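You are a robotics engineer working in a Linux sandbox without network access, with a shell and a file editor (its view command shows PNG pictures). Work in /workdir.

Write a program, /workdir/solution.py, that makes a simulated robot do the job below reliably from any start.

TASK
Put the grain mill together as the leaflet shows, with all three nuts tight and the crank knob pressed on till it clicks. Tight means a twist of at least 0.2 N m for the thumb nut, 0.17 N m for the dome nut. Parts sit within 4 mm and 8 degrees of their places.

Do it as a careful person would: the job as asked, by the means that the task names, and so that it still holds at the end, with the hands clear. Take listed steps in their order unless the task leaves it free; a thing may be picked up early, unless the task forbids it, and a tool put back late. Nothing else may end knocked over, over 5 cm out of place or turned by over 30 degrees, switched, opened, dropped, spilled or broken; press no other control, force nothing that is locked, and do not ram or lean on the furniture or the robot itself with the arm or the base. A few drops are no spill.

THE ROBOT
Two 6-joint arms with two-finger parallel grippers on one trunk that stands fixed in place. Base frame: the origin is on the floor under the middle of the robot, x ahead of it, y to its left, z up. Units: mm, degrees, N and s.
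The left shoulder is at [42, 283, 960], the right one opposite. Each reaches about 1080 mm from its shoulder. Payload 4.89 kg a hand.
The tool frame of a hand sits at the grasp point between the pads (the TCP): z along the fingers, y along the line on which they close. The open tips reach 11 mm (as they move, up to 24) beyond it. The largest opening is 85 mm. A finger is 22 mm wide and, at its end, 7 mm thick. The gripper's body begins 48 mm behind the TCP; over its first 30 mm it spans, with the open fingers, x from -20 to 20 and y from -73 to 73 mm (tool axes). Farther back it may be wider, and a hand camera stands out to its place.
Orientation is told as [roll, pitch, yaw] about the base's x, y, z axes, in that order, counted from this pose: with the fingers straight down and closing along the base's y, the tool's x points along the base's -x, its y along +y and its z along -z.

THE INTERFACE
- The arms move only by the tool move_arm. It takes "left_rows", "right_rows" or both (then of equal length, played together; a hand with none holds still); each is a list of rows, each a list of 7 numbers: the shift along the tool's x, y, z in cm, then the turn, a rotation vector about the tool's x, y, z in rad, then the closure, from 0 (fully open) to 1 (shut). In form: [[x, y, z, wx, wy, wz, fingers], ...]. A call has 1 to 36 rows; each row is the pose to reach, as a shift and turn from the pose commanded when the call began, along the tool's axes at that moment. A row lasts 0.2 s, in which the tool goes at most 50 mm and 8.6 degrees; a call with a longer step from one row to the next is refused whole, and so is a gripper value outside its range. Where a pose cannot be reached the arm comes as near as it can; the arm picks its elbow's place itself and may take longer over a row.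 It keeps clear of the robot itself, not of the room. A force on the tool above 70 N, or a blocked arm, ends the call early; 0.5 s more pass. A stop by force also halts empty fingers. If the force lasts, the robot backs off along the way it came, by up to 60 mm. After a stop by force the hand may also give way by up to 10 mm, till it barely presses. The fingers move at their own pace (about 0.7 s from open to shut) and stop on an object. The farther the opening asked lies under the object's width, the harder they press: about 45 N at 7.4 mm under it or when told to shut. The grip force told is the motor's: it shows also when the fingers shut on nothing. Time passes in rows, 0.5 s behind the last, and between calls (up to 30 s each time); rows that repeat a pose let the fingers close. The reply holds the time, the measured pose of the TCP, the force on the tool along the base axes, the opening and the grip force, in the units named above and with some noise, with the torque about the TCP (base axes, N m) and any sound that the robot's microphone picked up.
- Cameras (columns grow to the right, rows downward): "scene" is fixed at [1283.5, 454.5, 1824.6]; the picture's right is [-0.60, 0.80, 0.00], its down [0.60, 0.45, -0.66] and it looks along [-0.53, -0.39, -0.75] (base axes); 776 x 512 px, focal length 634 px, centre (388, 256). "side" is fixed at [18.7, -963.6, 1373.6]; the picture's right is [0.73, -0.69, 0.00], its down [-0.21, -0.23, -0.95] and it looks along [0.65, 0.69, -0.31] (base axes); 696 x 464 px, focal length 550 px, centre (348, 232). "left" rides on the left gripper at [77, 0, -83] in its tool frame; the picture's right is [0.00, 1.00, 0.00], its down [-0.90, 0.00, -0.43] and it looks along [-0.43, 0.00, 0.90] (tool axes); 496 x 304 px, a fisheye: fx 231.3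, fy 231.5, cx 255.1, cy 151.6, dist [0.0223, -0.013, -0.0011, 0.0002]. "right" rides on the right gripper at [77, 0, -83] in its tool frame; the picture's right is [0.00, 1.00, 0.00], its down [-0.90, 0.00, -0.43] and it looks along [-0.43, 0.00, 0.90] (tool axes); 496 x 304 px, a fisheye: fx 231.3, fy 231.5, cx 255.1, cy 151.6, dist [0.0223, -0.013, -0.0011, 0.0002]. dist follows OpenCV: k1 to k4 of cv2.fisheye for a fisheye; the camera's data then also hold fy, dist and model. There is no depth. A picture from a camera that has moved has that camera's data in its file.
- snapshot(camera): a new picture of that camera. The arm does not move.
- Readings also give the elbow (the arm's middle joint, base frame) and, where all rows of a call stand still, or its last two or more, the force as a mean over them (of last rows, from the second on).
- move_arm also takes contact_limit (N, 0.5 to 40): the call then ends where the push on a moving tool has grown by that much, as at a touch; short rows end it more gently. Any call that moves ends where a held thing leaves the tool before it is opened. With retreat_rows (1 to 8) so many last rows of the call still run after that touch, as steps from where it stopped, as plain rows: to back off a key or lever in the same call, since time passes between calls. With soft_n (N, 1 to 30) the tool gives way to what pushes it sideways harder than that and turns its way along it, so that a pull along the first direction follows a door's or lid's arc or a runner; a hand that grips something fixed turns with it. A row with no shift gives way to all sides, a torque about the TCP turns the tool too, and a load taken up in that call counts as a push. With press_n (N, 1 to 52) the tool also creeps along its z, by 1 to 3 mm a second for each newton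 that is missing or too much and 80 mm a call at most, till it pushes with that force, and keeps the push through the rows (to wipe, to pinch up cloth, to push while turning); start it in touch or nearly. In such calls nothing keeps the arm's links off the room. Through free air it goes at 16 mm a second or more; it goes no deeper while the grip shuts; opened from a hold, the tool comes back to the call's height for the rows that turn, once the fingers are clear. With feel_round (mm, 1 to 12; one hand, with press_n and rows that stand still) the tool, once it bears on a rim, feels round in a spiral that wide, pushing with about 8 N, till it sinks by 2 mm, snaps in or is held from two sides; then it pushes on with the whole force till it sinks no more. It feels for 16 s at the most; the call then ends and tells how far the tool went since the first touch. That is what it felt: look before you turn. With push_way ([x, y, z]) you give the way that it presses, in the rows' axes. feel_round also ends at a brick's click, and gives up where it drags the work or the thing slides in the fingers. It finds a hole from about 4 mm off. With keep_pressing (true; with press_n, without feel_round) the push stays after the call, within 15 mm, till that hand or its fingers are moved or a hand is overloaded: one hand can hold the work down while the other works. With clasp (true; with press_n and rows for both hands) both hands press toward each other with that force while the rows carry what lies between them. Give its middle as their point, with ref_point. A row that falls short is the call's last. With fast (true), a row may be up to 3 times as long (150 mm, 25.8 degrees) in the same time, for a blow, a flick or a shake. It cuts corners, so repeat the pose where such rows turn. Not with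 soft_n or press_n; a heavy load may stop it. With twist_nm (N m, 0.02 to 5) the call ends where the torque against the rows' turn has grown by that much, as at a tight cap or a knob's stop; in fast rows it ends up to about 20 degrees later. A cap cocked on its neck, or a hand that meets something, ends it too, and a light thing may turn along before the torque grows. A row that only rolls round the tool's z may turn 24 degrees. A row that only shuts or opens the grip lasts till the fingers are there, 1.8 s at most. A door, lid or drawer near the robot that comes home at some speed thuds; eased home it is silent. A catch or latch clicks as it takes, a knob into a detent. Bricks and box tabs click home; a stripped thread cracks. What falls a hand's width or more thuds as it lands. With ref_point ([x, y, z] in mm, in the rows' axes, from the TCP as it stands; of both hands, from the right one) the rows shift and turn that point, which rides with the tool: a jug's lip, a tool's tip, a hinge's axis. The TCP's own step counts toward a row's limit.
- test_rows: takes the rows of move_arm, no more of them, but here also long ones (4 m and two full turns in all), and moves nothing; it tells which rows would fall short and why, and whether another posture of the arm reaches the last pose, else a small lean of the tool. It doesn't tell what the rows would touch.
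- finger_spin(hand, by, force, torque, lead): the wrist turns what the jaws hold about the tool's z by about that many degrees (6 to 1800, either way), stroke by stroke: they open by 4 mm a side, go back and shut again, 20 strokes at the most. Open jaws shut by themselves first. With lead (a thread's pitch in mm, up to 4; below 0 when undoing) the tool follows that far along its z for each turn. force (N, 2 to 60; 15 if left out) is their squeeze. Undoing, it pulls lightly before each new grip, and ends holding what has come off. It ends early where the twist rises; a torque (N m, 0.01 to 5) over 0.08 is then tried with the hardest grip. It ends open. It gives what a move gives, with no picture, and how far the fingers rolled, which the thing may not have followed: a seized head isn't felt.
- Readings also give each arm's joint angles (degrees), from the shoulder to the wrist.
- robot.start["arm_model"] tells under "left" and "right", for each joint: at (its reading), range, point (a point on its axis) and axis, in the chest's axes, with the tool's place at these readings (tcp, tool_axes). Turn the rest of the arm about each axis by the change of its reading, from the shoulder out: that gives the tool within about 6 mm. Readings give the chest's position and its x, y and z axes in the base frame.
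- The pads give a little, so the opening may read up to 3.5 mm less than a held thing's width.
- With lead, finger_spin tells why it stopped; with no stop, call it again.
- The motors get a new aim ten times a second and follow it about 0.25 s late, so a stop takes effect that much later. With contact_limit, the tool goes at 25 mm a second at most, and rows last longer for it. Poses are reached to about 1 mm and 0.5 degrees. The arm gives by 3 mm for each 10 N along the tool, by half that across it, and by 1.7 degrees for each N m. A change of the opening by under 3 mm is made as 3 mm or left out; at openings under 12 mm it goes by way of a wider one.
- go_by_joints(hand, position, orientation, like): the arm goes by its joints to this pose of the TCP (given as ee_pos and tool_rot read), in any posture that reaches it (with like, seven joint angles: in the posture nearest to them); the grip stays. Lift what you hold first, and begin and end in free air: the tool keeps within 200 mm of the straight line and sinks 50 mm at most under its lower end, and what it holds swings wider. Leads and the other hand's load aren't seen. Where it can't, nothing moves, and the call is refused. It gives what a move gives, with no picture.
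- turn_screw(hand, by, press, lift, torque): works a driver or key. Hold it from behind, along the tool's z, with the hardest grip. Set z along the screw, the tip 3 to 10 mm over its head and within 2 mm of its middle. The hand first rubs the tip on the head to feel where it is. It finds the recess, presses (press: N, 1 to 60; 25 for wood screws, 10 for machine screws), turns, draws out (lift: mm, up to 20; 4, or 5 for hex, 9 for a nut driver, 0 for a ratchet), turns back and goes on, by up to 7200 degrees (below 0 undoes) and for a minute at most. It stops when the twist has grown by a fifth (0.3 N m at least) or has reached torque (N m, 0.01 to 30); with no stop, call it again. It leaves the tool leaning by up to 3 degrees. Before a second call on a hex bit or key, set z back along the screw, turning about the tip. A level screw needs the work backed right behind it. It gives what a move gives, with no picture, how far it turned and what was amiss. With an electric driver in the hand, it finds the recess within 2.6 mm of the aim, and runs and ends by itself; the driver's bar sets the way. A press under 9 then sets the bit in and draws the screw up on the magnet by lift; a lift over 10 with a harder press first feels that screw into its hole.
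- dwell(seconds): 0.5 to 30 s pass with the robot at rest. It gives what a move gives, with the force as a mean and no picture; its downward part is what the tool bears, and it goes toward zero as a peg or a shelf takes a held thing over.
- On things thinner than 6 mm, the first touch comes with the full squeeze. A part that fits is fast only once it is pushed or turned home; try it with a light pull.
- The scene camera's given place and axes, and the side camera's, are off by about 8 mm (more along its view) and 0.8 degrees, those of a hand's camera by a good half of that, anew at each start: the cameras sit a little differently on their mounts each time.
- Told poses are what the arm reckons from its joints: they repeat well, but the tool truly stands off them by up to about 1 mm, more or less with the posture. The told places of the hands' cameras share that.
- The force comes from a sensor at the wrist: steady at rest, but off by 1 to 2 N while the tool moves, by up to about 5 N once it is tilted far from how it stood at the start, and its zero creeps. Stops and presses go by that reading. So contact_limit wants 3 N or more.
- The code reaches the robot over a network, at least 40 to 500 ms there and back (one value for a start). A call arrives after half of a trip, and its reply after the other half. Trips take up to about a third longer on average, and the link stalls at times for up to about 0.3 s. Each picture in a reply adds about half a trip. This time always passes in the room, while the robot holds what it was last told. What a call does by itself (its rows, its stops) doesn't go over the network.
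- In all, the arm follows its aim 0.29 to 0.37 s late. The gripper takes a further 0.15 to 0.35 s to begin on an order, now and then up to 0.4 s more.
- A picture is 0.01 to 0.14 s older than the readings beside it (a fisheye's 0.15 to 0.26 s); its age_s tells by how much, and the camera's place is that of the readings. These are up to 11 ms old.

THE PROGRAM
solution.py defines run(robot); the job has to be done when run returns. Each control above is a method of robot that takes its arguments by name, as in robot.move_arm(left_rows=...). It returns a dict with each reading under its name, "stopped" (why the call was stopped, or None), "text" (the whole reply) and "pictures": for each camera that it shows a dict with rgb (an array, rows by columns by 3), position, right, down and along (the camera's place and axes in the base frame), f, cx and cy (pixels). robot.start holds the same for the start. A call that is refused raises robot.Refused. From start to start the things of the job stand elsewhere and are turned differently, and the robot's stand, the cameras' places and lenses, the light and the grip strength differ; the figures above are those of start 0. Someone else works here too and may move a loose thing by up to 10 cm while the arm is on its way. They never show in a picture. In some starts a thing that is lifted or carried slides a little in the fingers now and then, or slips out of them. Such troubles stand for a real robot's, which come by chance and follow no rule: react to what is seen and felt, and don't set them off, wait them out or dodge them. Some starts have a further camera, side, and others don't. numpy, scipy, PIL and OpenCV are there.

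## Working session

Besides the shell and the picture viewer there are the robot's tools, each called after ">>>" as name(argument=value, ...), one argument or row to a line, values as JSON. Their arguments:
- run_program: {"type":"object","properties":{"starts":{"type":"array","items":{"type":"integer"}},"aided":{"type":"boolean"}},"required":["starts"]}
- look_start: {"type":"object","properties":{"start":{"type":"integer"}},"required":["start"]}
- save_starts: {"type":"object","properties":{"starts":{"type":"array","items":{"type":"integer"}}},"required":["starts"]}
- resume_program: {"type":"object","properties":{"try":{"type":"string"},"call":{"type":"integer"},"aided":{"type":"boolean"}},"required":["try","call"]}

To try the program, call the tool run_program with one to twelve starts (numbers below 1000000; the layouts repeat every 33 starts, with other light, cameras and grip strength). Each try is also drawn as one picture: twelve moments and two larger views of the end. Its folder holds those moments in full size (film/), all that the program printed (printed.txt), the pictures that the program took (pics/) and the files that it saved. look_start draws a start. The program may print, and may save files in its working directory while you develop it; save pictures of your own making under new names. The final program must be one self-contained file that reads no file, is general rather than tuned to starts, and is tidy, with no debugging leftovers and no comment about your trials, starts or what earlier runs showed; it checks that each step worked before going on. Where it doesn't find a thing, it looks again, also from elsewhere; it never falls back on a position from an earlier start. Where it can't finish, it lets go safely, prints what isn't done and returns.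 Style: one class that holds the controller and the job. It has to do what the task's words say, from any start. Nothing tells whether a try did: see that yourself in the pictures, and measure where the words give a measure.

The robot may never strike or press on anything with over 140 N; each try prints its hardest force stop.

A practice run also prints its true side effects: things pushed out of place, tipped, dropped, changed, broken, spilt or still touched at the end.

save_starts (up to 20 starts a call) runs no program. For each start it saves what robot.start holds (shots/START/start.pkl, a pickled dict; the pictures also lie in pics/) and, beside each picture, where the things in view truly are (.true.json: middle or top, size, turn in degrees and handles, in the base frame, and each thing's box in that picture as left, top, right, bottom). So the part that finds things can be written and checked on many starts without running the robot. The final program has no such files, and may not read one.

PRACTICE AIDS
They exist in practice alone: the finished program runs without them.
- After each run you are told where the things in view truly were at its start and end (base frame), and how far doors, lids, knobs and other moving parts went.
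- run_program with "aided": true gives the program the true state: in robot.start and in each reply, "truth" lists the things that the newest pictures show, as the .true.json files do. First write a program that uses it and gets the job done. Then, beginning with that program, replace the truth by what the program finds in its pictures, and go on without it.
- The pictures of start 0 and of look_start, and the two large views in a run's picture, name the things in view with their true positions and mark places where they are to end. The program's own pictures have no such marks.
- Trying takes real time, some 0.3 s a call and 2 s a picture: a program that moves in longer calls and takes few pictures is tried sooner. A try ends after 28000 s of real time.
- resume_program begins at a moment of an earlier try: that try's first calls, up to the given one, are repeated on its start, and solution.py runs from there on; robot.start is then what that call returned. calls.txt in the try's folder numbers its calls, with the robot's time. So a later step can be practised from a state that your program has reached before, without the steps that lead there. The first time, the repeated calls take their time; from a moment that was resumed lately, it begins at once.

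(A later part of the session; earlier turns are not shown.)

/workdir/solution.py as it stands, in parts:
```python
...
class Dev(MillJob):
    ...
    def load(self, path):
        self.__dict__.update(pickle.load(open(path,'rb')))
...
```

```bash
cd /workdir; cat src/x_dev.py src/y_exp.py
```

```text
# ======================= DEV ONLY =======================
import pickle, time, os
TRUTH_NAMES = {'mill body':'body','mill spring':'spring','mill spindle':'spindle','stone casing':'casing','grain hopper':'hopper','mill bridge':'bridge','bronze bushing':'bushing','nylon collar':'collar','mill crank':'crank','flour tray':'tray'}
def r1(v,d=1): return np.round(np.asarray(v,float),d).tolist()
class Dev(MillJob):
    calls=0; log=[]; verbose=0; cut=34
    def command(self, control, **a):
        s=super().command(control, **a); self.calls+=1
        self.trace.append((self.calls,control,{k:v for k,v in a.items() if 'rows' not in k},{k:v for k,v in self.state.items() if k not in('pictures','truth')}))
        return s
    trace=[]
    def snap(self, cam, name=''):
        r=self.robot.snapshot(camera=cam); self.calls+=1
        if cam in SIDE: r['ee']=self.pose(cam); r['opening']=self.opening(cam)
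        self.log.append((name,r)); return r
    def truth(self, r=None):
        r=r or self.snap('scene'); out={}
        for t in r['truth'] if isinstance(r['truth'],list) else r['truth']['things']:
            n=TRUTH_NAMES.get(t['name'],t['name'])
            if n=='thumb nut': n='second thumb nut' if 'first thumb nut' in out else 'first thumb nut'
            out[n]=t
        return out
    def use_truth(self, T, names=None):
        for n,t in T.items():
            if n in self.parts and (names is None or n in names):
                p=self.parts[n]; p.pose=(vec(t['centre'][0],t['centre'][1],t['foot_top_z'][0]),rot_z(t['yaw']))
    def tell(self, hand, what=''):
        h=self.held[hand]; s=self.state
        where=compose(self.pose(hand),h.pose)[0]-self.parts['body'].pose[0] if h else self.pose(hand)[0]
        print(f"#{self.calls} t{s['time_s']:.0f} {what}",r1(where),'F',r1(s[hand+'_force']),'M',r1(s[hand+'_moment'],2),'op',s[hand+'_opening'],s[hand+'_grasp_force'],(s['stopped'] or '')[:self.cut].replace('stopped in row','STOP').replace(' hand): the force on the tool',''), self.extra())
    def extra(self):
        return ' | '.join(l for l in self.state['text'].split('\n') if not any(l.startswith(k) for k in('time','left','right','chest','stopped')))[:300]
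    def show(self, name, T=None):
        T=T or self.truth(); t=T.get(name); b=self.parts['body'].pose[0]
        print('  truth',name,t and (r1(vec(*t['centre'])-b,0),r1(vec(*t['foot_top_z'])-915,0),t['yaw'],t['tilt']))
    def save(self, name):
        pickle.dump({k:v for k,v in self.__dict__.items() if k not in('robot','state')},open(f'state_{name}.pkl','wb')); print('  cp',name,self.calls)
    def load(self, path):
        self.__dict__.update(pickle.load(open(path,'rb')))
    def dump(self):
        pickle.dump(self.log,open('log.pkl','wb')); pickle.dump(self.trace,open('trace.pkl','wb'))
    def seat(self, z, x=0, yaw=0):
        return compose(self.parts['body'].pose,(vec(x,0,z),rot_z(yaw)))
    def xpick(self, part, seats, hands=tuple(SIDE), rise=30):
        t=time.process_time(); plan=self.plan_grip(part,seats,hands,rise); hand=plan.hand
        print(part.name,hand,'lean',plan.grip.lean,'score',round(plan.score,1),'cpu',round(time.process_time()-t,1))
        self.park(OTHER[hand])
        self.closure[hand]=max(0,1-(part.kind.width+part.kind.play)/FULL_OPENING)
        self.travel({hand:raised(plan.take,45)}); self.settle(hand,raised(plan.take,45))
        if self.glide({hand:plan.take},10,contact_limit=10): self.tell(hand,'touch')
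        tool=self.pose(hand)
        self.set_jaws(hand,0)
        p,R=compose(inverse(tool),plan.start); q,Q=compose(inverse(plan.take),plan.start); p[1]=q[1]
        self.held[hand]=Record(part=part,pose=(p,Q)); self.spin=yaw_of(plan.start[1])-yaw_of(part.pose[1])
        print('   op',self.opening(hand),self.state[hand+'_grasp_force'])
        return hand,plan
    def over(self,hand,goal,h):
        return raised(compose(goal,inverse(self.held[hand].pose)),h)
    def xrelease(self,hand,play=None):
        hold=self.held[hand]; hold.part.pose=compose(self.pose(hand),hold.pose)
        self.set_jaws(hand,min(FULL_OPENING,hold.part.kind.width+(play or hold.part.kind.play))); self.held[hand]=None

    def known_fixtures(self,start):
        T=pickle.load(open('/workdir/truth0.pkl','rb'))[start%33]
        c=[t['centre'] for t in T if t['name']=='mill bridge'][0]
        sh=np.round((vec(c[0],c[1])-[750,-163])/50)*50
        self.fixtures=[block(sh+[735,330],MAT,(130,250)),block(sh+[755,-255],MAT,(100,112))]
        self.fixtures+=[block(sh+[749.5,-583]+d*vec(.995,-.096),915+260*min(d+10,170)/170,(10,216),-5.5,1) for d in range(10,190,20)]
        self.fixtures+=[block(sh+[740+x,-192],933,(5,45),0,.5) for x in(-33,38)]+[block(sh+[826,-220],965,radius=13)]
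    def xinsert(self,name,hand,goal,entry,play=None,rise=25):
        j=self
        s=j.glide({hand:j.over(hand,goal,entry-10)},1.2,contact_limit=5)
        if s and entry>20:
            j.tell(hand,'enter')
            j.command('move_arm',**{hand+'_rows':[[0]*6+[1]]*3},press_n=8,feel_round=4,push_way=list(j.pose(hand)[1].T@-UP)); j.track_aim(hand); j.tell(hand,'feel'); s=None
        if not s and entry>40: s=j.glide({hand:j.over(hand,goal,15)},5,contact_limit=6)
        if not s: s=j.glide({hand:j.over(hand,goal,-12)},1.5,contact_limit=5)
        j.tell(hand,'seat')
        j.snap(hand,name+' seated')
        j.xrelease(hand,play); j.shift(hand,rise*UP); j.show(name,j.truth(j.snap(hand,name+' done')))
        j.save(name.split()[0]+'_done')
    def xstep(self,name,z,entry,rise,x=0,play=None):
        j=self; part=j.parts[name]
        hand,plan=j.xpick(part,[j.seat(z,x)],rise=rise); goal=plan.goal
        j.travel({hand:j.over(hand,goal,entry+6)}); j.settle(hand,j.over(hand,goal,entry+6))
        j.snap(hand,name+' over'); j.goal=goal; j.hand=hand; j.save(name.split()[0])
        j.xinsert(name,hand,goal,entry,play)
    def resume(self,run,name,calls):
        import glob
        self.load(glob.glob(f'/workdir/runs/{run}*')[0]+f'/state_{name}.pkl'); self.calls=calls
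        self.kinds_fresh()
    def kinds_fresh(self):
        for n,p in self.parts.items(): p.kind=KINDS[PART_KINDS[n]]
    def roll(self,h,a,step=20,hold=1,d=(0,0,0),**kw):
        n=max(1,int(np.ceil(abs(a)/step)))
        rows=[list(vec(*d)*k/n/10)+[0,0,np.radians(a)*k/n,self.closure[h]] for k in range(1,n+1)]
        s=self.command('move_arm',**{h+'_rows':rows+[rows[-1]]*hold},**kw); self.track_aim(h); return s
    def rep(self,h,w='',cut=110):
        s=self.state; print(w,'q7',s[h+'_joint angles'][-1],'z',round(s[h+'_ee_pos'][2]-915,1),'F',r1(s[h+'_force']),'Mz',s[h+'_moment'][2],'op',s[h+'_opening'],s[h+'_grasp_force'],(s['stopped'] or '')[:cut].replace('stopped in row','STOP'),self.extra())
    def nuts(self,h):
        T=self.truth(self.snap(h)); print('   nuts',[(t['yaw'],t['foot_top_z'][0]-915) for n,t in T.items() if 'nut' in n and t['centre'][2]>1000],[(n,T[n]['yaw'],T[n]['centre'][:2]) for n in('body','crank') if n in T and T[n]['centre'][2]>1000])
    def q7(self,h): return self.state[h+'_joint angles'][-1]
    def strokes(self,h,width,n=12,pitch=1.25,tw=.12):
        j=self; op,cl=1-(width+9)/85.3,1-(width-3)/85.3
        F0=j.force(h)
        for k in range(n):
            back=-160-j.q7(h); nb=int(np.ceil(abs(back)/23))
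            rows=[[0]*6+[op]]+[[0,0,0,0,0,np.radians(back)*i/nb,op] for i in range(1,nb+1)]
            rows+=[rows[-1],rows[-1][:6]+[cl]]
            j.command('move_arm',**{h+'_rows':rows}); j.closure[h]=cl
            Fg=j.force(h)
            s=j.roll(h,320,22,0,d=(0,0,pitch*320/360),twist_nm=tw)
            print('  st',k,j.state['time_s'],r1(Fg),r1(j.force(h)),j.state[h+'_moment'][2],j.opening(h),j.state[h+'_grasp_force'],round(j.q7(h)),round(j.pose(h)[0][2]-915,1),(s or '')[:18])
            if s: return
    def xlook(self,h,tgt,d,dist,name,up=(0,0,1)):
        CAMR=np.array([[0,1,0],[-.9029,0,-.4299],[-.4299,0,.9029]]).T
        d=unit(vec(*d)); best=None
        for sgn in(1,-1):
            r=unit(np.cross(d,up))*sgn; R=np.array([r,np.cross(d,r),d]).T@CAMR.T; u,_,vt=np.linalg.svd(R); R=u@vt
            g=(vec(*tgt)-d*dist-R@vec(77,0,-83),R); m=reach_margin(h,g)
            if m>5 and (best is None or slant(R@DOWN)<slant(best[1]@DOWN)): best=g
        self.travel({h:best},rest=3); return self.snap(h,name)
def run(robot):
    j=Dev(robot)
    try:
        T=j.truth(robot.start); j.use_truth(T); st=0 if abs(T['body']['yaw'])<10 else 2; j.known_fixtures(st); j.fixtures.pop()
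        body=j.parts['body']; target=vec(705,-35,915) if st==0 else vec(620,65,915)
        for stage in range(2):
            c,R=body.pose; yaw=yaw_of(R); left=wrap(-90-yaw)
            if abs(left)<8: break
            sgn=np.sign(left); spin=left if abs(left)<105 else sgn*90
            mid=rot_z(yaw+spin/2); x=POST*np.sign(mid[1,0])
            end=target if spin==left else c
            t=np.linspace(0,1,12); way=(c+np.outer(t,end-c),rot_z(yaw+spin*t)); grips={}; paths={}
            for h,s in SIDE.items():
                G=rot_z(s*115+180)@rot_y(-40)@DOWN
                pts=carried(way,vec(s*x,0,172)[None])[:,0]-G[:,2]*(tip_reach(8)-12)
                paths[h]=(pts,np.array([G]*12)); print(h,reach_margin(h,raised(paths[h],30)).min().round())
                j.closure[h]=1-32/85.3
            j.travel({h:(p[0][0]-40*p[1][0][:,2]+15*UP,p[1][0]) for h,p in paths.items()})
            s=j.glide({h:(p[0][0],p[1][0]) for h,p in paths.items()},8,contact_limit=8); print(s,[round(j.miss(h,(p[0][0],p[1][0])),1) for h,p in paths.items()])
            for h in SIDE: j.closure[h]=1
            j.command('move_arm',left_rows=[[0]*6+[1]]*2,right_rows=[[0]*6+[1]]*2)
            for h in SIDE: j.rep(h,'grip')
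            s=j.glide({h:raised(j.aim[h],35) for h in SIDE},8)
            for h in SIDE: j.rep(h,'up')
            j.show('body')
            s=j.play(j.paced({h:(p[0]+35*UP,p[1],8) for h,p in paths.items()},1)); print(s); j.show('body')
            j.glide({h:raised((p[0][-1],p[1][0]),-6) for h,p in paths.items()},2.5,contact_limit=3)
            for h in SIDE: j.rep(h,'down',30); j.closure[h]=1-32/85.3
            j.command('move_arm',**{h+'_rows':[[0]*6+[j.closure[h]]]*2 for h in SIDE})
            j.glide({h:(j.aim[h][0]-40*j.aim[h][1][:,2]+15*UP,j.aim[h][1]) for h in SIDE})
            j.use_truth(j.truth(),['body']); print(body.pose[0],yaw_of(body.pose[1]))
        j.travel(PARKED)
    finally: j.dump()
```

```bash
cd /workdir; ls runs | tr '\n' ' '; for r in 015 019 020 021 022; do f=$(ls -d runs/${r}_* | head -1); echo "=== $f"; awk '/^def run\(robot\)/{p=1} p' $f/solution.py; tail -25 $f/printed.txt | cut -c1-220; done
```

```text
004_start0 005_start0 006_start1 006_start11 006_start12 006_start18 006_start2 006_start32 007_start0 007_start15 007_start2 007_start32 008_start9 009_start9 010_start9 011_start9 012_start9 013_start9 014_start9 015_start9 016_start9 017_start9 018_start9 019_start9 020_start9 021_start9 022_start9 023_start0 023_start2 024_start33 024_start36 024_start45 024_start51 025_start34 025_start35 025_start37 025_start38 025_start39 025_start40 025_start41 025_start42 025_start43 025_start44 025_start46 025_start47 026_start48 026_start49 026_start50 026_start52 026_start53 026_start54 026_start55 026_start57 026_start58 026_start60 026_start61 026_start62 === runs/015_start9
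def run(robot):
    j=Dev(robot); j.resume('012','nut',116); h='right'; j.track_aim(h); j.closure[h]=1-39.6/85.3
    def q(): return j.state['right_joint angles'][-1]
    try:
        j.held[h]=None
        for tw,st in((.16,3),(.18,3),(.2,3),(.2,15),(.23,15)):
            j.roll(h,-110-q()); j.set_jaws(h,0); 
            j.roll(h,st*12,st,0,twist_nm=tw); print(tw,st,q()+110,j.state['right_moment'][2],(j.state['stopped'] or '')[:18]); j.set_jaws(h,40)
        j.nuts(h)
        j.roll(h,-110-q()); j.shift(h,16*UP); j.set_jaws(h,13); j.rep(h,'above')
        j.shift(h,-12*UP,1.2,contact_limit=4); j.rep(h,'touch',20)
        for N in(20,35,50):
            j.roll(h,0,hold=6,press_n=N,keep_pressing=True); j.rep(h,f'press{N}')
            j.roll(h,40,4,0,press_n=N,keep_pressing=True); j.rep(h,'roll'); j.nuts(h)
        j.shift(h,25*UP); j.rep(h,'up'); j.nuts(h)
    finally: j.dump()
0.16 3 1.9000000000000057 -0.17 stopped in row 3 (
0.18 3 6.599999999999994 -0.09 stopped in row 3 (
0.2 3 35.599999999999994 0.13 
0.2 15 24.400000000000006 -0.13 stopped in row 3 (
0.23 15 179.6 0.14 
   nuts [(-33.0, 185.0)] [('body', -93.0, [668.0, -83.0])]
above q7 -110.3 z 231.7 F [0.0, -0.2, 0.1] Mz -0.02 op 12.3 0.0  
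touch q7 -110.3 z 223.5 F [-0.4, 0.1, 1.2] Mz -0.03 op 12.3 0.1 STOP 11 (r 
press20 q7 -110.3 z 223.3 F [-0.3, -0.6, 19.4] Mz -0.01 op 12.3 0.0  
roll q7 -70.5 z 223.3 F [4.2, 4.1, 20.2] Mz 0.1 op 13.6 0.9  
   nuts [(-35.0, 185.0)] [('body', -93.0, [668.0, -83.0])]
press35 q7 -70.3 z 223.1 F [2.7, 3.4, 34.4] Mz 0.04 op 14.1 1.9  
roll q7 -30.9 z 223.3 F [13.2, 5.1, 35.5] Mz 0.21 op 14.3 1.8  
   nuts [(-47.0, 185.0)] [('body', -93.0, [668.0, -83.0])]
press50 q7 -30.6 z 223.2 F [11.9, 5.5, 49.3] Mz 0.07 op 14.7 3.4  
roll q7 9.0 z 223.1 F [19.5, -3.4, 49.6] Mz 0.31 op 15.2 4.0  
   nuts [(-59.0, 185.0)] [('body', -94.0, [668.0, -83.0])]
up q7 9.5 z 223.5 F [1.0, -0.5, 0.5] Mz -0.01 op 12.8 0.3 STOP 4 (right hand): the held thing left the tool; the commanded pose is now the measured one 
   nuts [(-59.0, 185.0)] [('body', -94.0, [667.0, -84.0])]
=== runs/019_start9
def run(robot):
    j=Dev(robot); j.resume('018','end',305); h='right'; l='left'
    try:
        j.track_aim(h); j.track_aim(l); j.closure[l]=1
        j.set_jaws(h,34); j.roll(h,-120-j.q7(h)); p=j.aim[h][0].copy(); R=j.aim[h][1]
        top=(vec(666.4,-82.3,915+244+24.3+3),R)
        j.glide({h:(vec(*p[:2],top[0][2]),R)}); print(p)
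        for w in(0,13,17,21):
            j.set_jaws(h,w); j.shift(h,-16*UP,1.2,contact_limit=4); print(w,j.opening(h),round(j.pose(h)[0][2]-915-24.3,1),bool(j.state['stopped']))
            if w in(0,17,21):
                j.roll(h,0,hold=6,press_n=45,keep_pressing=True); j.rep(h,'  press')
                j.roll(h,40,4,0,press_n=45,twist_nm=.3); j.rep(h,'  roll',20); print('   L',j.force(l)); j.nuts(l)
            j.glide({h:(vec(*p[:2],top[0][2]),j.aim[h][1])}); j.track_aim(h); j.glide({h:(vec(*p[:2],top[0][2]),j.aim[h][1])})
    finally: j.dump()
[ 666.9  -82.5 1163.6]
0 0.0 243.6 True
  press q7 -120.1 z 267.3 F [-0.5, -0.9, 43.9] Mz 0.04 op 0.0 10.7  
  roll q7 -80.3 z 267.3 F [0.4, -2.2, 46.3] Mz 0.23 op 0.0 10.6  
   L [2.7 2.7 0.7]
   nuts [(-59.0, 185.0), (119.0, 185.0), (45.0, 223.0)] [('body', -95.0, [667.0, -83.0]), ('crank', 117.0, [646.0, -42.0])]
13 12.8 242.6 True
17 17.2 240.8 True
  press q7 -80.0 z 263.9 F [-0.5, 0.4, 46.0] Mz -0.02 op 18.0 20.8  
  roll q7 -42.2 z 267.4 F [-0.4, 0.3, 9.2] Mz -0.06 op 10.3 7.6 STOP 10 (r 
   L [ 0.5  1.8 -0.2]
   nuts [(-59.0, 185.0), (119.0, 185.0), (9.0, 223.0)] [('body', -95.0, [667.0, -83.0]), ('crank', 118.0, [647.0, -42.0])]
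21 20.9 240.2 True
  press q7 -42.3 z 259.5 F [-2.0, -2.3, 46.2] Mz 0.0 op 22.9 20.9  
  roll q7 -35.9 z 260.0 F [-1.2, -0.8, 4.9] Mz -0.03 op 22.4 19.4 STOP 3 (ri 
   L [ 0.3  1.1 -1.1]
   nuts [(-59.0, 185.0), (119.0, 185.0), (3.0, 223.0)] [('body', -95.0, [667.0, -83.0]), ('crank', 119.0, [647.0, -42.0])]
=== runs/020_start9
def run(robot):
    j=Dev(robot); j.resume('018','end',333); h='right'; l='left'
    try:
        j.track_aim(h); j.track_aim(l); j.closure[l]=1
        j.shift(l,rot_z(102)@vec(70,0,30)); j.park(l)
        j.parts['body'].pose=(vec(667.3,-82.6,915),rot_z(-95))
        j.set_jaws(h,36); j.roll(h,-150-j.q7(h)); j.glide({h:(vec(667.5,-82,915+251),j.aim[h][1])},8); j.set_jaws(h,0)
        j.roll(h,213,15); j.rep(h,'turned'); j.set_jaws(h,36); j.shift(h,30*UP); T=j.truth(j.snap(h)); print(T['crank'])
        j.parts['crank'].pose=(vec(*T['crank']['centre'][:2],915+215),rot_z(T['crank']['yaw']))
        j.fixtures.pop(); part=j.parts['knob']; part.pose=(vec(725,-335,923),np.eye(3))
        pin=compose(j.parts['crank'].pose,(vec(45,0,8),np.eye(3)))
        hand,plan=j.xpick(part,[pin],rise=30); goal=plan.goal
        j.travel({hand:j.over(hand,goal,28)}); j.settle(hand,j.over(hand,goal,28)); j.snap(h,'knob over'); j.save('knob')
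        j.glide({hand:j.over(hand,goal,-2)},1.2,contact_limit=4); j.tell(hand,'touch')
        j.xrelease(h); j.shift(h,35*UP); j.set_jaws(h,0); j.shift(h,-25*UP,1.5,contact_limit=4); j.rep(h,'top',10)
        for N in(8,14,22,32):
            j.roll(h,0,hold=8,press_n=N); j.rep(h,f'press{N}')
            if 'click' in j.state['text']: break
        j.shift(h,40*UP); j.set_jaws(h,85); T=j.truth(j.snap(h,'knob done')); print(T.get('crank knob'),T['crank']['tilt'],T['body']['centre']); j.save('knobdone')
        part=j.parts['tray']; goal=compose(j.parts['body'].pose,(vec(0,-75-76.5,11.5),np.eye(3))); inward=goal[1][:,1]
        hand,plan=j.xpick(part,[goal],rise=30); h=hand
        j.shift(h,25*UP); print(j.truth(j.snap(h,'tray up'))['tray'])
        j.travel({h:j.over(h,(goal[0]-8*inward,goal[1]),0)}); j.settle(h,j.over(h,(goal[0]-8*inward,goal[1]),0)); print(j.truth(j.snap(h,'tray before'))['tray'],goal[0]); j.save('tray')
        j.shift(h,62*inward,3,contact_limit=5); j.tell(h,'in')
    finally: j.dump()
turned q7 63.1 z 251.1 F [-1.9, -1.8, 0.9] Mz -0.01 op 24.0 20.7  
{'name': 'mill crank', 'centre': [664.0, -127.0, 1145.0], 'size': [112.0, 22.0, 30.0], 'yaw': -95.0, 'tilt': 0, 'foot_top_z': [1130.0, 1161.0]}
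knob right lean 0 score -14.1 cpu 0.0
   op 29.7 20.4
  cp knob 349
#350 t972 touch [-6.8, -89.8, 224.9] F [-0.5, -1.2, 1.2] M [0.08, -0.04, -0.02] op 29.7 20.3 STOP 26 (right hand): th 
top q7 0.7 z 293.7 F [-0.9, -0.1, 0.3] Mz -0.04 op 0.0 14.6 stopped in 
press8 q7 0.8 z 293.0 F [-0.3, -1.0, 6.8] Mz -0.03 op 0.0 14.9  
press14 q7 0.8 z 292.2 F [0.5, -0.6, 12.3] Mz -0.03 op 0.0 15.0  
press22 q7 0.8 z 291.4 F [-0.3, -2.4, 22.2] Mz -0.01 op 0.0 15.0  heard: snap
press32 q7 0.8 z 291.0 F [-0.4, -2.9, 31.5] Mz 0.0 op 0.0 15.1  
{'name': 'crank knob', 'centre': [660.0, -175.0, 1161.0], 'size': [30.0, 30.0, 47.0], 'yaw': -80.0, 'tilt': 1, 'foot_top_z': [1137.0, 1185.0]} 1 [667.0, -83.0, 1013.0]
  cp knobdone 361
tray left lean 0 score -15.2 cpu 0.0
   op 5.3 19.2
{'name': 'flour tray', 'centre': [674.0, 96.0, 971.0], 'size': [112.0, 153.0, 46.0], 'yaw': 178.0, 'tilt': 0, 'foot_top_z': [947.0, 994.0]}
{'name': 'flour tray', 'centre': [507.0, -70.0, 949.0], 'size': [112.0, 153.0, 46.0], 'yaw': -95.0, 'tilt': 0, 'foot_top_z': [926.0, 973.0]} [516.37650324 -69.39590497 926.5       ]
  cp tray 369
#370 t1016 in [-147.1, 13.7, 11.0] F [0.0, 1.4, -1.4] M [-0.04, -0.03, 0.07] op 4.8 19.2 STOP 7 (left hand): the  
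=== runs/021_start9
def run(robot):
    j=Dev(robot); j.resume('020','tray',369); h='right'; l='left'
    try:
        B=j.parts['body'].pose; inward=B[1][:,1]; g=j.aim[l]; j.set_jaws(h,85)
        mouth=carried(B,vec(0,-75,32)[None])[0]
        j.xlook(h,mouth,B[1]@vec(-1,.25,-.45),230,'side')
        j.travel({l:(g[0]+vec(0,330,60),g[1])})
        j.xlook(h,mouth,B[1]@vec(0,1,-.3),190,'front')
        j.xlook(h,mouth,B[1]@vec(-.5,1,-.6),190,'front2')
        t=compose(j.pose(l),j.held[l].pose); print(t[0],yaw_of(t[1]))
        j.travel({h:(vec(430,-400,1100),DOWN)})
        j.travel({l:(g[0]+vec(-60,100,150),g[1])}); t=compose(j.pose(l),j.held[l].pose)
        r=j.xlook(h,t[0]+[0,0,20],B[1]@vec(-1,0,-.15),250,'trayside'); print(t[0],j.truth(r)['tray'])
    finally: j.dump()
[508.74155974 261.54891737 986.87474776] -95.1
[ 448.14155974   31.44891737 1076.77474776] {'name': 'flour tray', 'centre': [447.0, 30.0, 1099.0], 'size': [112.0, 153.0, 46.0], 'yaw': -95.0, 'tilt': 0, 'foot_top_z': [1076.0, 1123.0]}
=== runs/022_start9
def run(robot):
    j=Dev(robot); j.resume('020','tray',369); h='left'
    try:
        B=j.parts['body'].pose; inward=B[1][:,1]; g=j.aim[h]; ok=[]
        for dz,dx in((-4,0),(-3,0),(-2,0),(-1,0),(0,0),(1,0),(2,0),(-1.5,3),(-1.5,-3),(-1.5,4.5),(-1.5,-4.5)):
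            p=(g[0]+dz*UP+dx*B[1][:,0],g[1]); j.glide({h:p},10); F=j.force(h)
            s=j.shift(h,24*inward,2.5,contact_limit=5); t=compose(inverse(B),compose(j.pose(h),j.held[h].pose))
            print(dz,dx,bool(s),r1(t[0]),r1(B[1].T@(j.force(h)-F)))
            if not s and not dx: ok.append(dz)
            j.glide({h:p},10)
        j.glide({h:raised(g,np.mean(ok))},10); j.shift(h,64*inward,4,contact_limit=6); j.tell(h,'in')
        j.xrelease(h); j.shift(h,50*UP); print(j.truth(j.snap(h,'tray let'))['tray'])
        j.set_jaws(h,0); R=B[1]@rot_z(-90)@rot_y(45)@DOWN
        tip=carried(B,vec(0,-200,33)[None])[0]; j.parts['tray'].pose=compose(B,(vec(0,-95,10),np.eye(3)))
        j.travel({h:(tip-R[:,2]*24.3,R)}); j.snap(h,'push')
        j.shift(h,85*inward,5,contact_limit=6); j.tell(h,'push'); print(j.truth(j.snap(h,'pushed'))['tray'])
        j.shift(h,20*inward,1.5,contact_limit=5); j.tell(h,'push')
        j.shift(h,-30*inward); j.set_jaws(h,85);  print(j.truth(j.snap(h,'pushed'))['tray']); j.park(h)
    finally: j.dump()
-4 0 True [-0.2, -150.7, 8.0] [-0.0, -1.1, -1.3]
-3 0 True [0.0, -150.6, 8.6] [0.2, -1.1, -0.1]
-2 0 True [-0.4, -150.3, 9.5] [0.6, -1.2, -0.5]
-1 0 True [-0.2, -149.8, 10.3] [-0.1, -1.9, 0.0]
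0 0 True [-0.9, -147.6, 11.2] [0.1, 0.1, -1.0]
1 0 False [-0.1, -135.4, 12.5] [-2.4, -1.4, -0.7]
2 0 True [0.0, -149.1, 13.4] [-0.6, -0.4, 0.5]
-1.5 3 True [3.4, -148.4, 9.6] [0.9, -0.2, 1.6]
-1.5 -3 False [-2.6, -135.3, 10.5] [2.1, -1.3, -0.1]
-1.5 4.5 True [4.0, -148.4, 10.2] [0.6, -0.3, 0.8]
-1.5 -4.5 True [-4.7, -148.5, 10.0] [0.1, 0.2, 0.7]
#404 t1072 in [-146.2, 13.2, 12.6] F [0.1, 0.7, -1.3] M [-0.04, -0.01, 0.01] op 4.8 19.3 STOP 6 (left hand): the  
{'name': 'flour tray', 'centre': [859.0, -76.0, 23.0], 'size': [112.0, 153.0, 46.0], 'yaw': -118.0, 'tilt': 0, 'foot_top_z': [0.0, 46.0]}
#412 t1090 push [534.9, -70.9, 965.0] F [0.6, -0.4, -0.7] M [0.0, 0.02, 0.06] op 0.0 17.0  
{'name': 'flour tray', 'centre': [859.0, -76.0, 23.0], 'size': [112.0, 153.0, 46.0], 'yaw': -118.0, 'tilt': 0, 'foot_top_z': [0.0, 46.0]}
#414 t1094 push [554.6, -73.2, 964.7] F [0.3, -0.2, -0.1] M [-0.02, 0.04, 0.04] op 0.0 17.2  
{'name': 'flour tray', 'centre': [859.0, -76.0, 23.0], 'size': [112.0, 153.0, 46.0], 'yaw': -118.0, 'tilt': 0, 'foot_top_z': [0.0, 46.0]}
```

View /workdir/start0/pics/000_scene.png

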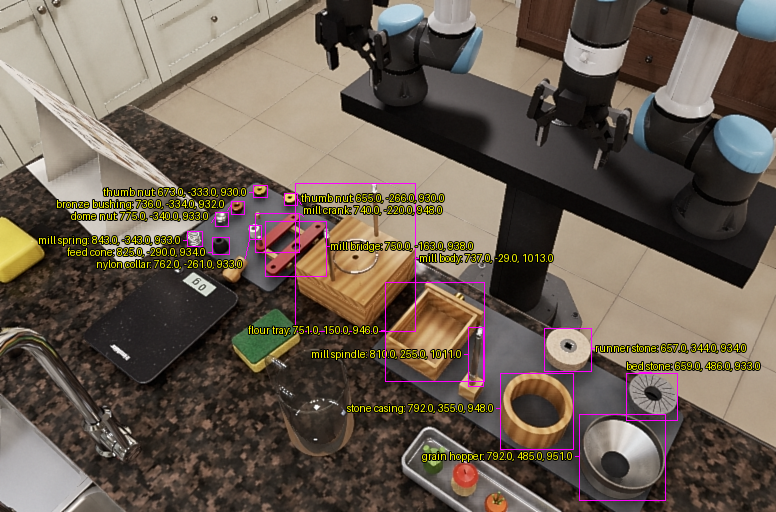

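```bash
cd /workdir; python3 - <<'E'
import pickle,glob,re,collections
c=collections.Counter()
for f in glob.glob('runs/0[012]*_start9/trace.pkl'):
    try: T=pickle.load(open(f,'rb'))
    except Exception as e: print(f,e); continue
    for n,ctl,a,s in T:
        if s.get('stopped'): c[re.sub(r'[-\d.]+','N',s['stopped'])[:330]]+=1
for k,v in c.most_common(12): print(v,k)
print(T[-1][3]['text'])
E
for r in 012 016 017 018; do f=$(ls -d runs/${r}_* | head -1); echo "=== $f"; awk '/^def run\(robot\)/{p=1} p' $f/solution.py; tail -45 $f/printed.txt | cut -c1-170; done
```

```text
23 stopped in row N (right hand): the force on the tool changed by as much as was asked; the commanded pose now lies on the row's line, as far along as the tool got
20 stopped in row N (left hand): the force on the tool changed by as much as was asked; the commanded pose now lies on the row's line, as far along as the tool got
11 stopped in row N (right hand): the torque grew by the amount asked; the commanded pose is now the measured one
4 stopped in row N (right hand): the held thing left the tool; the commanded pose is now the measured one
1 it turns too hard, or the strokes slip, at about N N m
time_s: 154.9
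left_ee_pos: [662.6, -78.2, 1187.0]
left_tool_rot: [0.1, -29.9, -32.7]
left_force: [-0.3, -0.1, 0.0]
left_moment: [0.0, -0.04, 0.04]
left_opening: 34.1
left_grasp_force: 0.1
left_joint angles: [29.2, 23.6, 0.0, 66.8, 120.2, 88.4, -3.0]
left_elbow: [205.1, 330.8, 1348.9]
right_ee_pos: [430.6, -430.2, 1179.7]
right_tool_rot: [0.0, 0.2, 0.0]
right_force: [0.1, 0.1, -0.3]
right_moment: [-0.02, 0.03, -0.03]
right_opening: 84.7
right_grasp_force: 0.2
right_joint angles: [-22.7, -19.3, 0.0, 100.4, 80.9, 90.1, -22.7]
right_elbow: [-66.9, -359.0, 1361.2]
left joints allow a turn about the tool's z of: [170.0, -170.0]
chest position: [0.0, 0.1, 960.0]
chest axes: [[1.0, 0.0, 0.0], [0.0, 1.0, 0.0], [0.0, 0.0, 1.0]]
=== runs/012_start9
def run(robot):
    j=Dev(robot); j.resume('011','bridge_done',100)
    try:
        j.shift('right',50*UP)
        name='first thumb nut'; part=j.parts[name]
        hand,plan=j.xpick(part,[j.seat(185,62)],rise=30); goal=plan.goal
        j.travel({hand:j.over(hand,goal,18)}); j.settle(hand,j.over(hand,goal,18))
        j.snap(hand,name+' over'); j.goal=goal; j.hand=hand; j.save('nut')
        j.glide({hand:j.over(hand,goal,0)},1.0,contact_limit=4); j.tell(hand,'touch')
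        j.show(name,j.truth(j.snap(hand,name+' on')))
        for by,tq in((180,None),(360,None),(1800,.3),(1800,.3)):
            j.command('finger_spin',hand=hand,by=by,force=15,lead=1.25,**({'torque':tq} if tq else {})); j.tell(hand,'spin'); print('   ',j.state['right_joint angles'][-1],j.state['stopped'])
            T=j.truth(j.snap(hand,name+' spun')); j.show(name,T); j.show('second thumb nut',T)
    finally: j.dump()
first thumb nut right lean 0 score -19.6 cpu 0.0
   op 26.0 20.8
  cp nut 106
#107 t260 touch [-3.9, -62.1, 192.5] F [0.5, 0.0, 0.6] M [-0.04, 0.09, 0.01] op 26.0 20.5 STOP 13 (right hand): th 
  truth first thumb nut ([-4.0, -62.0, 200.0], [192.0, 207.0], 28.0, 0)
#109 t277 spin [-3.7, -62.2, 192.0] F [0.0, 0.0, 0.1] M [-0.01, 0.01, -0.03] op 39.6 0.1  fingers rolled: 180.0 | strokes: 2
    105.7 None
  truth first thumb nut ([-4.0, -62.0, 199.0], [192.0, 207.0], -152.0, 0)
  truth second thumb nut ([-44.0, -310.0, 15.0], [8.0, 23.0], -90.0, 0)
#111 t306 spin [-3.7, -63.0, 191.4] F [-0.7, 0.6, -0.2] M [-0.1, -0.1, -0.02] op 39.6 0.1  fingers rolled: 360.0 | strokes: 3
    106.0 None
  truth first thumb nut ([-4.0, -62.0, 198.0], [191.0, 206.0], -152.0, 0)
  truth second thumb nut ([-44.0, -310.0, 15.0], [8.0, 23.0], -90.0, 0)
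#113 t371 spin [-4.4, -63.1, 188.2] F [0.1, 0.0, 0.4] M [-0.01, 0.02, -0.02] op 39.6 0.0  fingers rolled: 950.0 | strokes: 6
    155.1 None
  truth first thumb nut ([-3.0, -63.0, 195.0], [187.0, 202.0], -21.0, 0)
  truth second thumb nut ([-44.0, -310.0, 15.0], [8.0, 23.0], -90.0, 0)
#115 t433 spin [-4.1, -63.0, 187.3] F [-0.5, -0.2, 0.2] M [0.03, -0.06, -0.02] op 39.6 0.2 it turns too hard, or the strokes  fingers rolled: 680.0 | strokes: 6
    131.9 it turns too hard, or the strokes slip, at about 0.20 N m
  truth first thumb nut ([-4.0, -63.0, 192.0], [185.0, 200.0], -9.0, 0)
  truth second thumb nut ([-44.0, -310.0, 15.0], [8.0, 23.0], -90.0, 0)
=== runs/016_start9
def run(robot):
    j=Dev(robot); j.resume('012','nut',152); h='right'; j.track_aim(h); j.closure[h]=1-13/85.3
    try:
        j.held[h]=None
        j.parts['body'].pose=(vec(667,-84,915),rot_z(-94)); j.parts['first thumb nut'].pose=j.seat(185,62)
        name='second thumb nut'; part=j.parts[name]
        hand,plan=j.xpick(part,[j.seat(185,-62)],rise=30); goal=plan.goal
        j.travel({hand:j.over(hand,goal,18)}); j.settle(hand,j.over(hand,goal,18))
        j.glide({hand:j.over(hand,goal,0)},1.0,contact_limit=4); j.tell(hand,'touch')
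        j.roll(h,160-j.q7(h),22,0,d=(0,0,1)); j.rep(h,'first')
        j.held[h]=None; part.pose=goal
        j.strokes(h,26); j.nuts(h)
        j.set_jaws(h,36); j.shift(h,18*UP); j.roll(h,-j.q7(h)); j.set_jaws(h,0)
        j.shift(h,-14*UP,1.2,contact_limit=4); j.rep(h,'touch',20)
        for k in range(3):
            j.roll(h,0,hold=6,press_n=48,keep_pressing=True)
            j.roll(h,30,3,0,press_n=48,twist_nm=.28); j.rep(h,'roll',50); j.nuts(h)
        j.shift(h,25*UP); j.track_aim(h)
        T=j.truth(j.snap(h)); j.parts['body'].pose=(vec(*T['bridge']['centre'][:2],915),rot_z(T['body']['yaw'])); j.save('nuts')
        j.xstep('bushing',175.5,60,70)
        j.xstep('collar',194,41,50)
    finally: j.dump()
second thumb nut right lean 0 score -19.4 cpu 0.0
   op 26.0 20.6
#158 t511 touch [4.4, 61.9, 195.2] F [-0.6, 0.5, 0.5] M [0.0, 0.13, -0.01] op 26.0 20.5 STOP 11 (right hand): th 
first q7 159.6 z 223.8 F [-1.6, -1.0, 1.2] Mz -0.02 op 26.0 21.0  
  st 0 524.6 [-0.2, -0.4, 0.0] [0.9, 3.5, 0.6] 0.0 26.0 20.0 161 222.3 
  st 1 534.5 [-0.7, 1.0, 2.3] [0.1, 1.1, 3.2] -0.01 26.0 20.2 160 221.5 
  st 2 545.6 [-0.3, 0.2, -0.5] [-0.4, 0.2, 0.1] 0.02 26.0 19.9 160 220.1 
  st 3 556.8 [2.0, 3.7, 0.1] [0.9, 2.3, 0.8] 0.05 26.0 20.8 160 218.9 
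  st 4 567.2 [-0.6, 0.0, -0.2] [-1.0, 0.5, 0.6] -0.11 26.0 20.4 52 217.7 stopped in row 12 
   nuts [(-60.0, 185.0), (36.0, 187.0)] [('body', -95.0, [667.0, -83.0])]
touch q7 -0.1 z 225.6 F [-0.1, -0.1, 1.0] Mz -0.02 op 0.0 10.9 STOP 13 (r 
roll q7 29.5 z 225.2 F [1.7, -0.2, 47.0] Mz 0.05 op 0.0 11.0  
   nuts [(-60.0, 185.0), (7.0, 187.0)] [('body', -95.0, [667.0, -83.0])]
roll q7 59.4 z 225.3 F [2.1, -0.8, 49.0] Mz 0.06 op 0.0 11.2  
   nuts [(-59.0, 185.0), (-23.0, 187.0)] [('body', -95.0, [667.0, -83.0])]
roll q7 89.6 z 225.2 F [0.9, 0.1, 47.1] Mz 0.06 op 0.0 11.0  
   nuts [(-59.0, 185.0), (-53.0, 187.0)] [('body', -95.0, [667.0, -83.0])]
  cp nuts 186
bushing right lean 0 score -20.6 cpu 0.0
   op 23.1 20.2
  cp bushing 192
#195 t618 seat [0.1, -0.2, 176.8] F [-0.8, -0.1, 0.7] M [0.0, -0.1, -0.02] op 23.1 21.4 STOP 13 (right hand): th 
  truth bushing ([0.0, 0.0, 186.0], [176.0, 196.0], 40.0, 1)
  cp bushing_done 199
collar right lean 0 score -24.4 cpu 0.0
   op 19.1 20.6
  cp collar 204
#207 t643 seat [0.2, -0.2, 195.8] F [-0.5, -0.5, 1.3] M [0.08, -0.07, -0.03] op 19.1 20.7 STOP 13 (right hand): th 
  truth collar ([0.0, 0.0, 205.0], [195.0, 215.0], -65.0, 1)
  cp collar_done 211
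=== runs/017_start9
def run(robot):
    j=Dev(robot); j.resume('016','collar_done',211); h='right'
    try:
        j.closure[h]=1-36/85.3
        g=compose(j.seat(187,-62),KINDS['thumb nut'].grips[0].pose)
        j.travel({h:raised(g,20)}); j.settle(h,raised(g,20)); j.glide({h:g},8)
        j.strokes(h,26,4,tw=.16); j.nuts(h)
        j.set_jaws(h,36); j.roll(h,-100-j.q7(h)); j.set_jaws(h,0)
        j.roll(h,60,5,0,twist_nm=.16); j.rep(h,'again',20); j.nuts(h)
        j.set_jaws(h,36); j.shift(h,18*UP); j.roll(h,-100-j.q7(h)); j.set_jaws(h,0)
        j.shift(h,-14*UP,1.2,contact_limit=4); j.rep(h,'touch',20)
        for k in range(3):
            j.roll(h,0,hold=6,press_n=50,keep_pressing=True)
            s=j.roll(h,40,4,0,press_n=50,twist_nm=.32); j.rep(h,'roll',20); j.nuts(h)
            if s: break
        j.shift(h,25*UP); j.track_aim(h)
        T=j.truth(j.snap(h)); j.parts['body'].pose=(vec(*T['spindle']['centre'][:2],915),rot_z(T['spindle']['yaw'])); j.save('nuts')
        j.xstep('crank',215,20,30,x=45)
        name='dome nut'; part=j.parts[name]
        hand,plan=j.xpick(part,[j.seat(225,0)],rise=30); goal=plan.goal
        j.travel({hand:j.over(hand,goal,16)}); j.settle(hand,j.over(hand,goal,16)); j.snap(h,'dome over'); j.goal=goal; j.save('dome')
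        j.glide({hand:j.over(hand,goal,-2)},1.0,contact_limit=4); j.tell(hand,'touch')
        j.roll(h,160-j.q7(h),22,0,d=(0,0,1)); j.rep(h,'first'); j.nuts(h)
        j.held[h]=None; part.pose=goal
        j.strokes(h,24,1,tw=.16); j.nuts(h)
        j.strokes(h,24,1,tw=.16); j.nuts(h)
        j.save('end')
    finally: j.dump()
  st 0 668.7 [-0.4, 2.2, 0.6] [-0.1, 4.1, 0.1] 0.08 26.0 20.8 160 214.2 
  st 1 677.4 [1.9, 2.9, 0.0] [-0.3, 0.7, 0.4] -0.1 26.0 20.5 -75 213.9 stopped in row 5 (
   nuts [(-59.0, 185.0), (-69.0, 186.0)] [('body', -95.0, [668.0, -83.0])]
again q7 -40.4 z 213.8 F [-0.3, 0.6, 0.5] Mz 0.1 op 26.0 19.9  
   nuts [(-59.0, 185.0), (-128.0, 185.0)] [('body', -95.0, [668.0, -83.0])]
touch q7 -99.7 z 223.8 F [-0.7, -0.3, 1.5] Mz -0.03 op 0.0 17.0 STOP 11 (r 
roll q7 -60.0 z 223.4 F [-0.5, 2.4, 49.9] Mz 0.1 op 0.0 11.6  
   nuts [(-59.0, 185.0), (-167.0, 185.0)] [('body', -95.0, [668.0, -83.0])]
roll q7 -20.2 z 223.3 F [1.6, 1.1, 50.9] Mz 0.13 op 0.0 11.0  
   nuts [(-59.0, 185.0), (154.0, 185.0)] [('body', -95.0, [668.0, -83.0])]
roll q7 19.6 z 223.2 F [-0.7, -2.1, 49.9] Mz 0.17 op 0.0 10.7  
   nuts [(-59.0, 185.0), (119.0, 185.0)] [('body', -95.0, [668.0, -83.0])]
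  cp nuts 239
crank right lean 15 score -21.2 cpu 0.0
   op 22.0 20.9
  cp crank 245
#247 t735 seat [-4.4, -44.7, 215.7] F [-0.8, -0.2, 1.9] M [-0.02, -0.07, -0.05] op 22.0 21.8 STOP 10 (right hand): th 
  truth crank ([-6.0, -48.0, 225.0], [202.0, 247.0], -97.0, 8)
  cp crank_done 251
dome nut right lean 0 score -21.7 cpu 0.0
   op 24.0 21.0
  cp dome 257
#258 t756 touch [-0.2, -0.1, 229.3] F [-0.4, -0.5, 0.8] M [0.05, -0.12, -0.03] op 24.0 20.3 STOP 16 (right hand): th 
first q7 159.5 z 256.5 F [-0.6, -0.6, 2.8] Mz -0.01 op 24.0 21.1  
   nuts [(-59.0, 185.0), (119.0, 185.0), (-141.0, 229.0)] [('body', -95.0, [668.0, -83.0]), ('crank', -108.0, [653.0, -127.0])]
  st 0 767.3 [-0.6, -0.6, 0.2] [-1.6, -0.3, 1.0] -0.01 24.0 20.4 160 255.0 
   nuts [(-59.0, 185.0), (119.0, 185.0), (-100.0, 229.0)] [('body', -95.0, [668.0, -83.0]), ('crank', 151.0, [627.0, -60.0])]
  st 0 777.6 [-0.1, 0.7, -0.5] [0.1, 0.0, 2.4] -0.01 24.0 20.2 160 254.1 
   nuts [(-59.0, 185.0), (119.0, 185.0), (-59.0, 228.0)] [('body', -95.0, [668.0, -83.0]), ('crank', 119.0, [645.0, -42.0])]
  cp end 266
=== runs/018_start9
def run(robot):
    j=Dev(robot); j.resume('017','end',266); h='right'; l='left'
    try:
        c=vec(667,-83,915); j.parts['crank'].pose=(c+rot_z(119)@vec(45,0,210),rot_z(119))
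        j.set_jaws(h,34)
        a=rot_z(119-17); R=a@rot_y(45)@rot_z(180)@DOWN
        tip=c+a@vec(84,0,212); g=(tip-R[:,2]*24.3,R)
        j.closure[l]=1
        j.travel({l:(g[0]+a@vec(70,0,30),R)}); j.tell(l,'pre')
        j.glide({l:g},10,contact_limit=6); j.tell(l,'stop'); print(j.miss(l,g)); j.snap(l,'stop')
        for k in range(3):
            j.strokes(h,24,2,pitch=1,tw=.16); j.nuts(l)
        for k in range(4):
            j.set_jaws(h,34); j.roll(h,-150-j.q7(h)); j.set_jaws(h,0)
            s=j.roll(h,120,8,0,twist_nm=.26); j.rep(h,'hard',20); print('   L',j.force(l)); j.nuts(l)
            if s: break
        j.set_jaws(h,34); j.glide({l:(g[0]+a@vec(70,0,30),R)}); j.park(l)
        j.save('end')
    finally: j.dump()
#268 t783 pre [631.7, 84.4, 1173.4] F [0.0, 1.2, -0.4] M [-0.18, -0.04, 0.04] op 0.0 17.2  
#269 t787 stop [646.4, 16.1, 1142.9] F [-0.2, 1.1, 0.3] M [-0.1, -0.03, 0.08] op 0.0 17.1  
1.7291072807003585
  st 0 796.8 [-0.8, -0.5, 0.3] [-0.8, -0.4, 0.4] -0.01 24.0 20.0 160 253.0 
  st 1 806.5 [-0.5, -0.4, 0.3] [-0.8, -0.1, -0.3] 0.01 24.0 20.8 160 251.4 
   nuts [(-59.0, 185.0), (119.0, 185.0), (23.0, 226.0)] [('body', -95.0, [668.0, -83.0]), ('crank', 116.0, [648.0, -41.0])]
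  st 0 816.3 [-0.6, 0.4, 0.2] [-0.4, -0.1, -0.5] 0.0 24.0 20.2 160 250.8 
  st 1 826.2 [-0.5, -0.5, 0.1] [-0.8, -0.8, -0.2] 0.0 24.0 20.3 160 250.2 
   nuts [(-59.0, 185.0), (119.0, 185.0), (109.0, 224.0)] [('body', -95.0, [668.0, -83.0]), ('crank', 117.0, [647.0, -42.0])]
  st 0 836.0 [0.1, -0.2, -0.2] [-0.3, 0.2, 0.1] 0.01 24.0 20.2 160 249.4 
  st 1 843.8 [-0.3, -0.8, 0.1] [-0.7, 0.3, 0.7] -0.04 24.0 20.6 -60 248.6 stopped in row 6 (
   nuts [(-59.0, 185.0), (119.0, 185.0), (74.0, 223.0)] [('body', -95.0, [668.0, -83.0]), ('crank', 129.0, [638.0, -48.0])]
hard q7 -30.5 z 248.5 F [-0.3, -0.5, 0.1] Mz 0.14 op 24.0 21.3  
   L [1.9 1.5 1. ]
   nuts [(-59.0, 185.0), (119.0, 185.0), (57.0, 223.0)] [('body', -95.0, [668.0, -83.0]), ('crank', 117.0, [646.0, -43.0])]
hard q7 -30.1 z 248.4 F [-1.3, 0.3, 0.4] Mz 0.15 op 24.0 20.9  
   L [1.9 1.5 0.8]
   nuts [(-59.0, 185.0), (119.0, 185.0), (55.0, 223.0)] [('body', -95.0, [668.0, -83.0]), ('crank', 117.0, [646.0, -43.0])]
hard q7 -30.4 z 248.1 F [-1.9, 0.6, 0.4] Mz 0.13 op 24.0 21.1  
   L [1.8 1.3 1.2]
   nuts [(-59.0, 185.0), (119.0, 185.0), (54.0, 223.0)] [('body', -95.0, [667.0, -83.0]), ('crank', 117.0, [646.0, -42.0])]
hard q7 -30.3 z 248.6 F [-2.1, 0.3, 0.7] Mz 0.14 op 24.0 21.0  
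   L [1.8 0.9 1.9]
   nuts [(-59.0, 185.0), (119.0, 185.0), (54.0, 223.0)] [('body', -95.0, [667.0, -83.0]), ('crank', 117.0, [646.0, -43.0])]
  cp end 308
```

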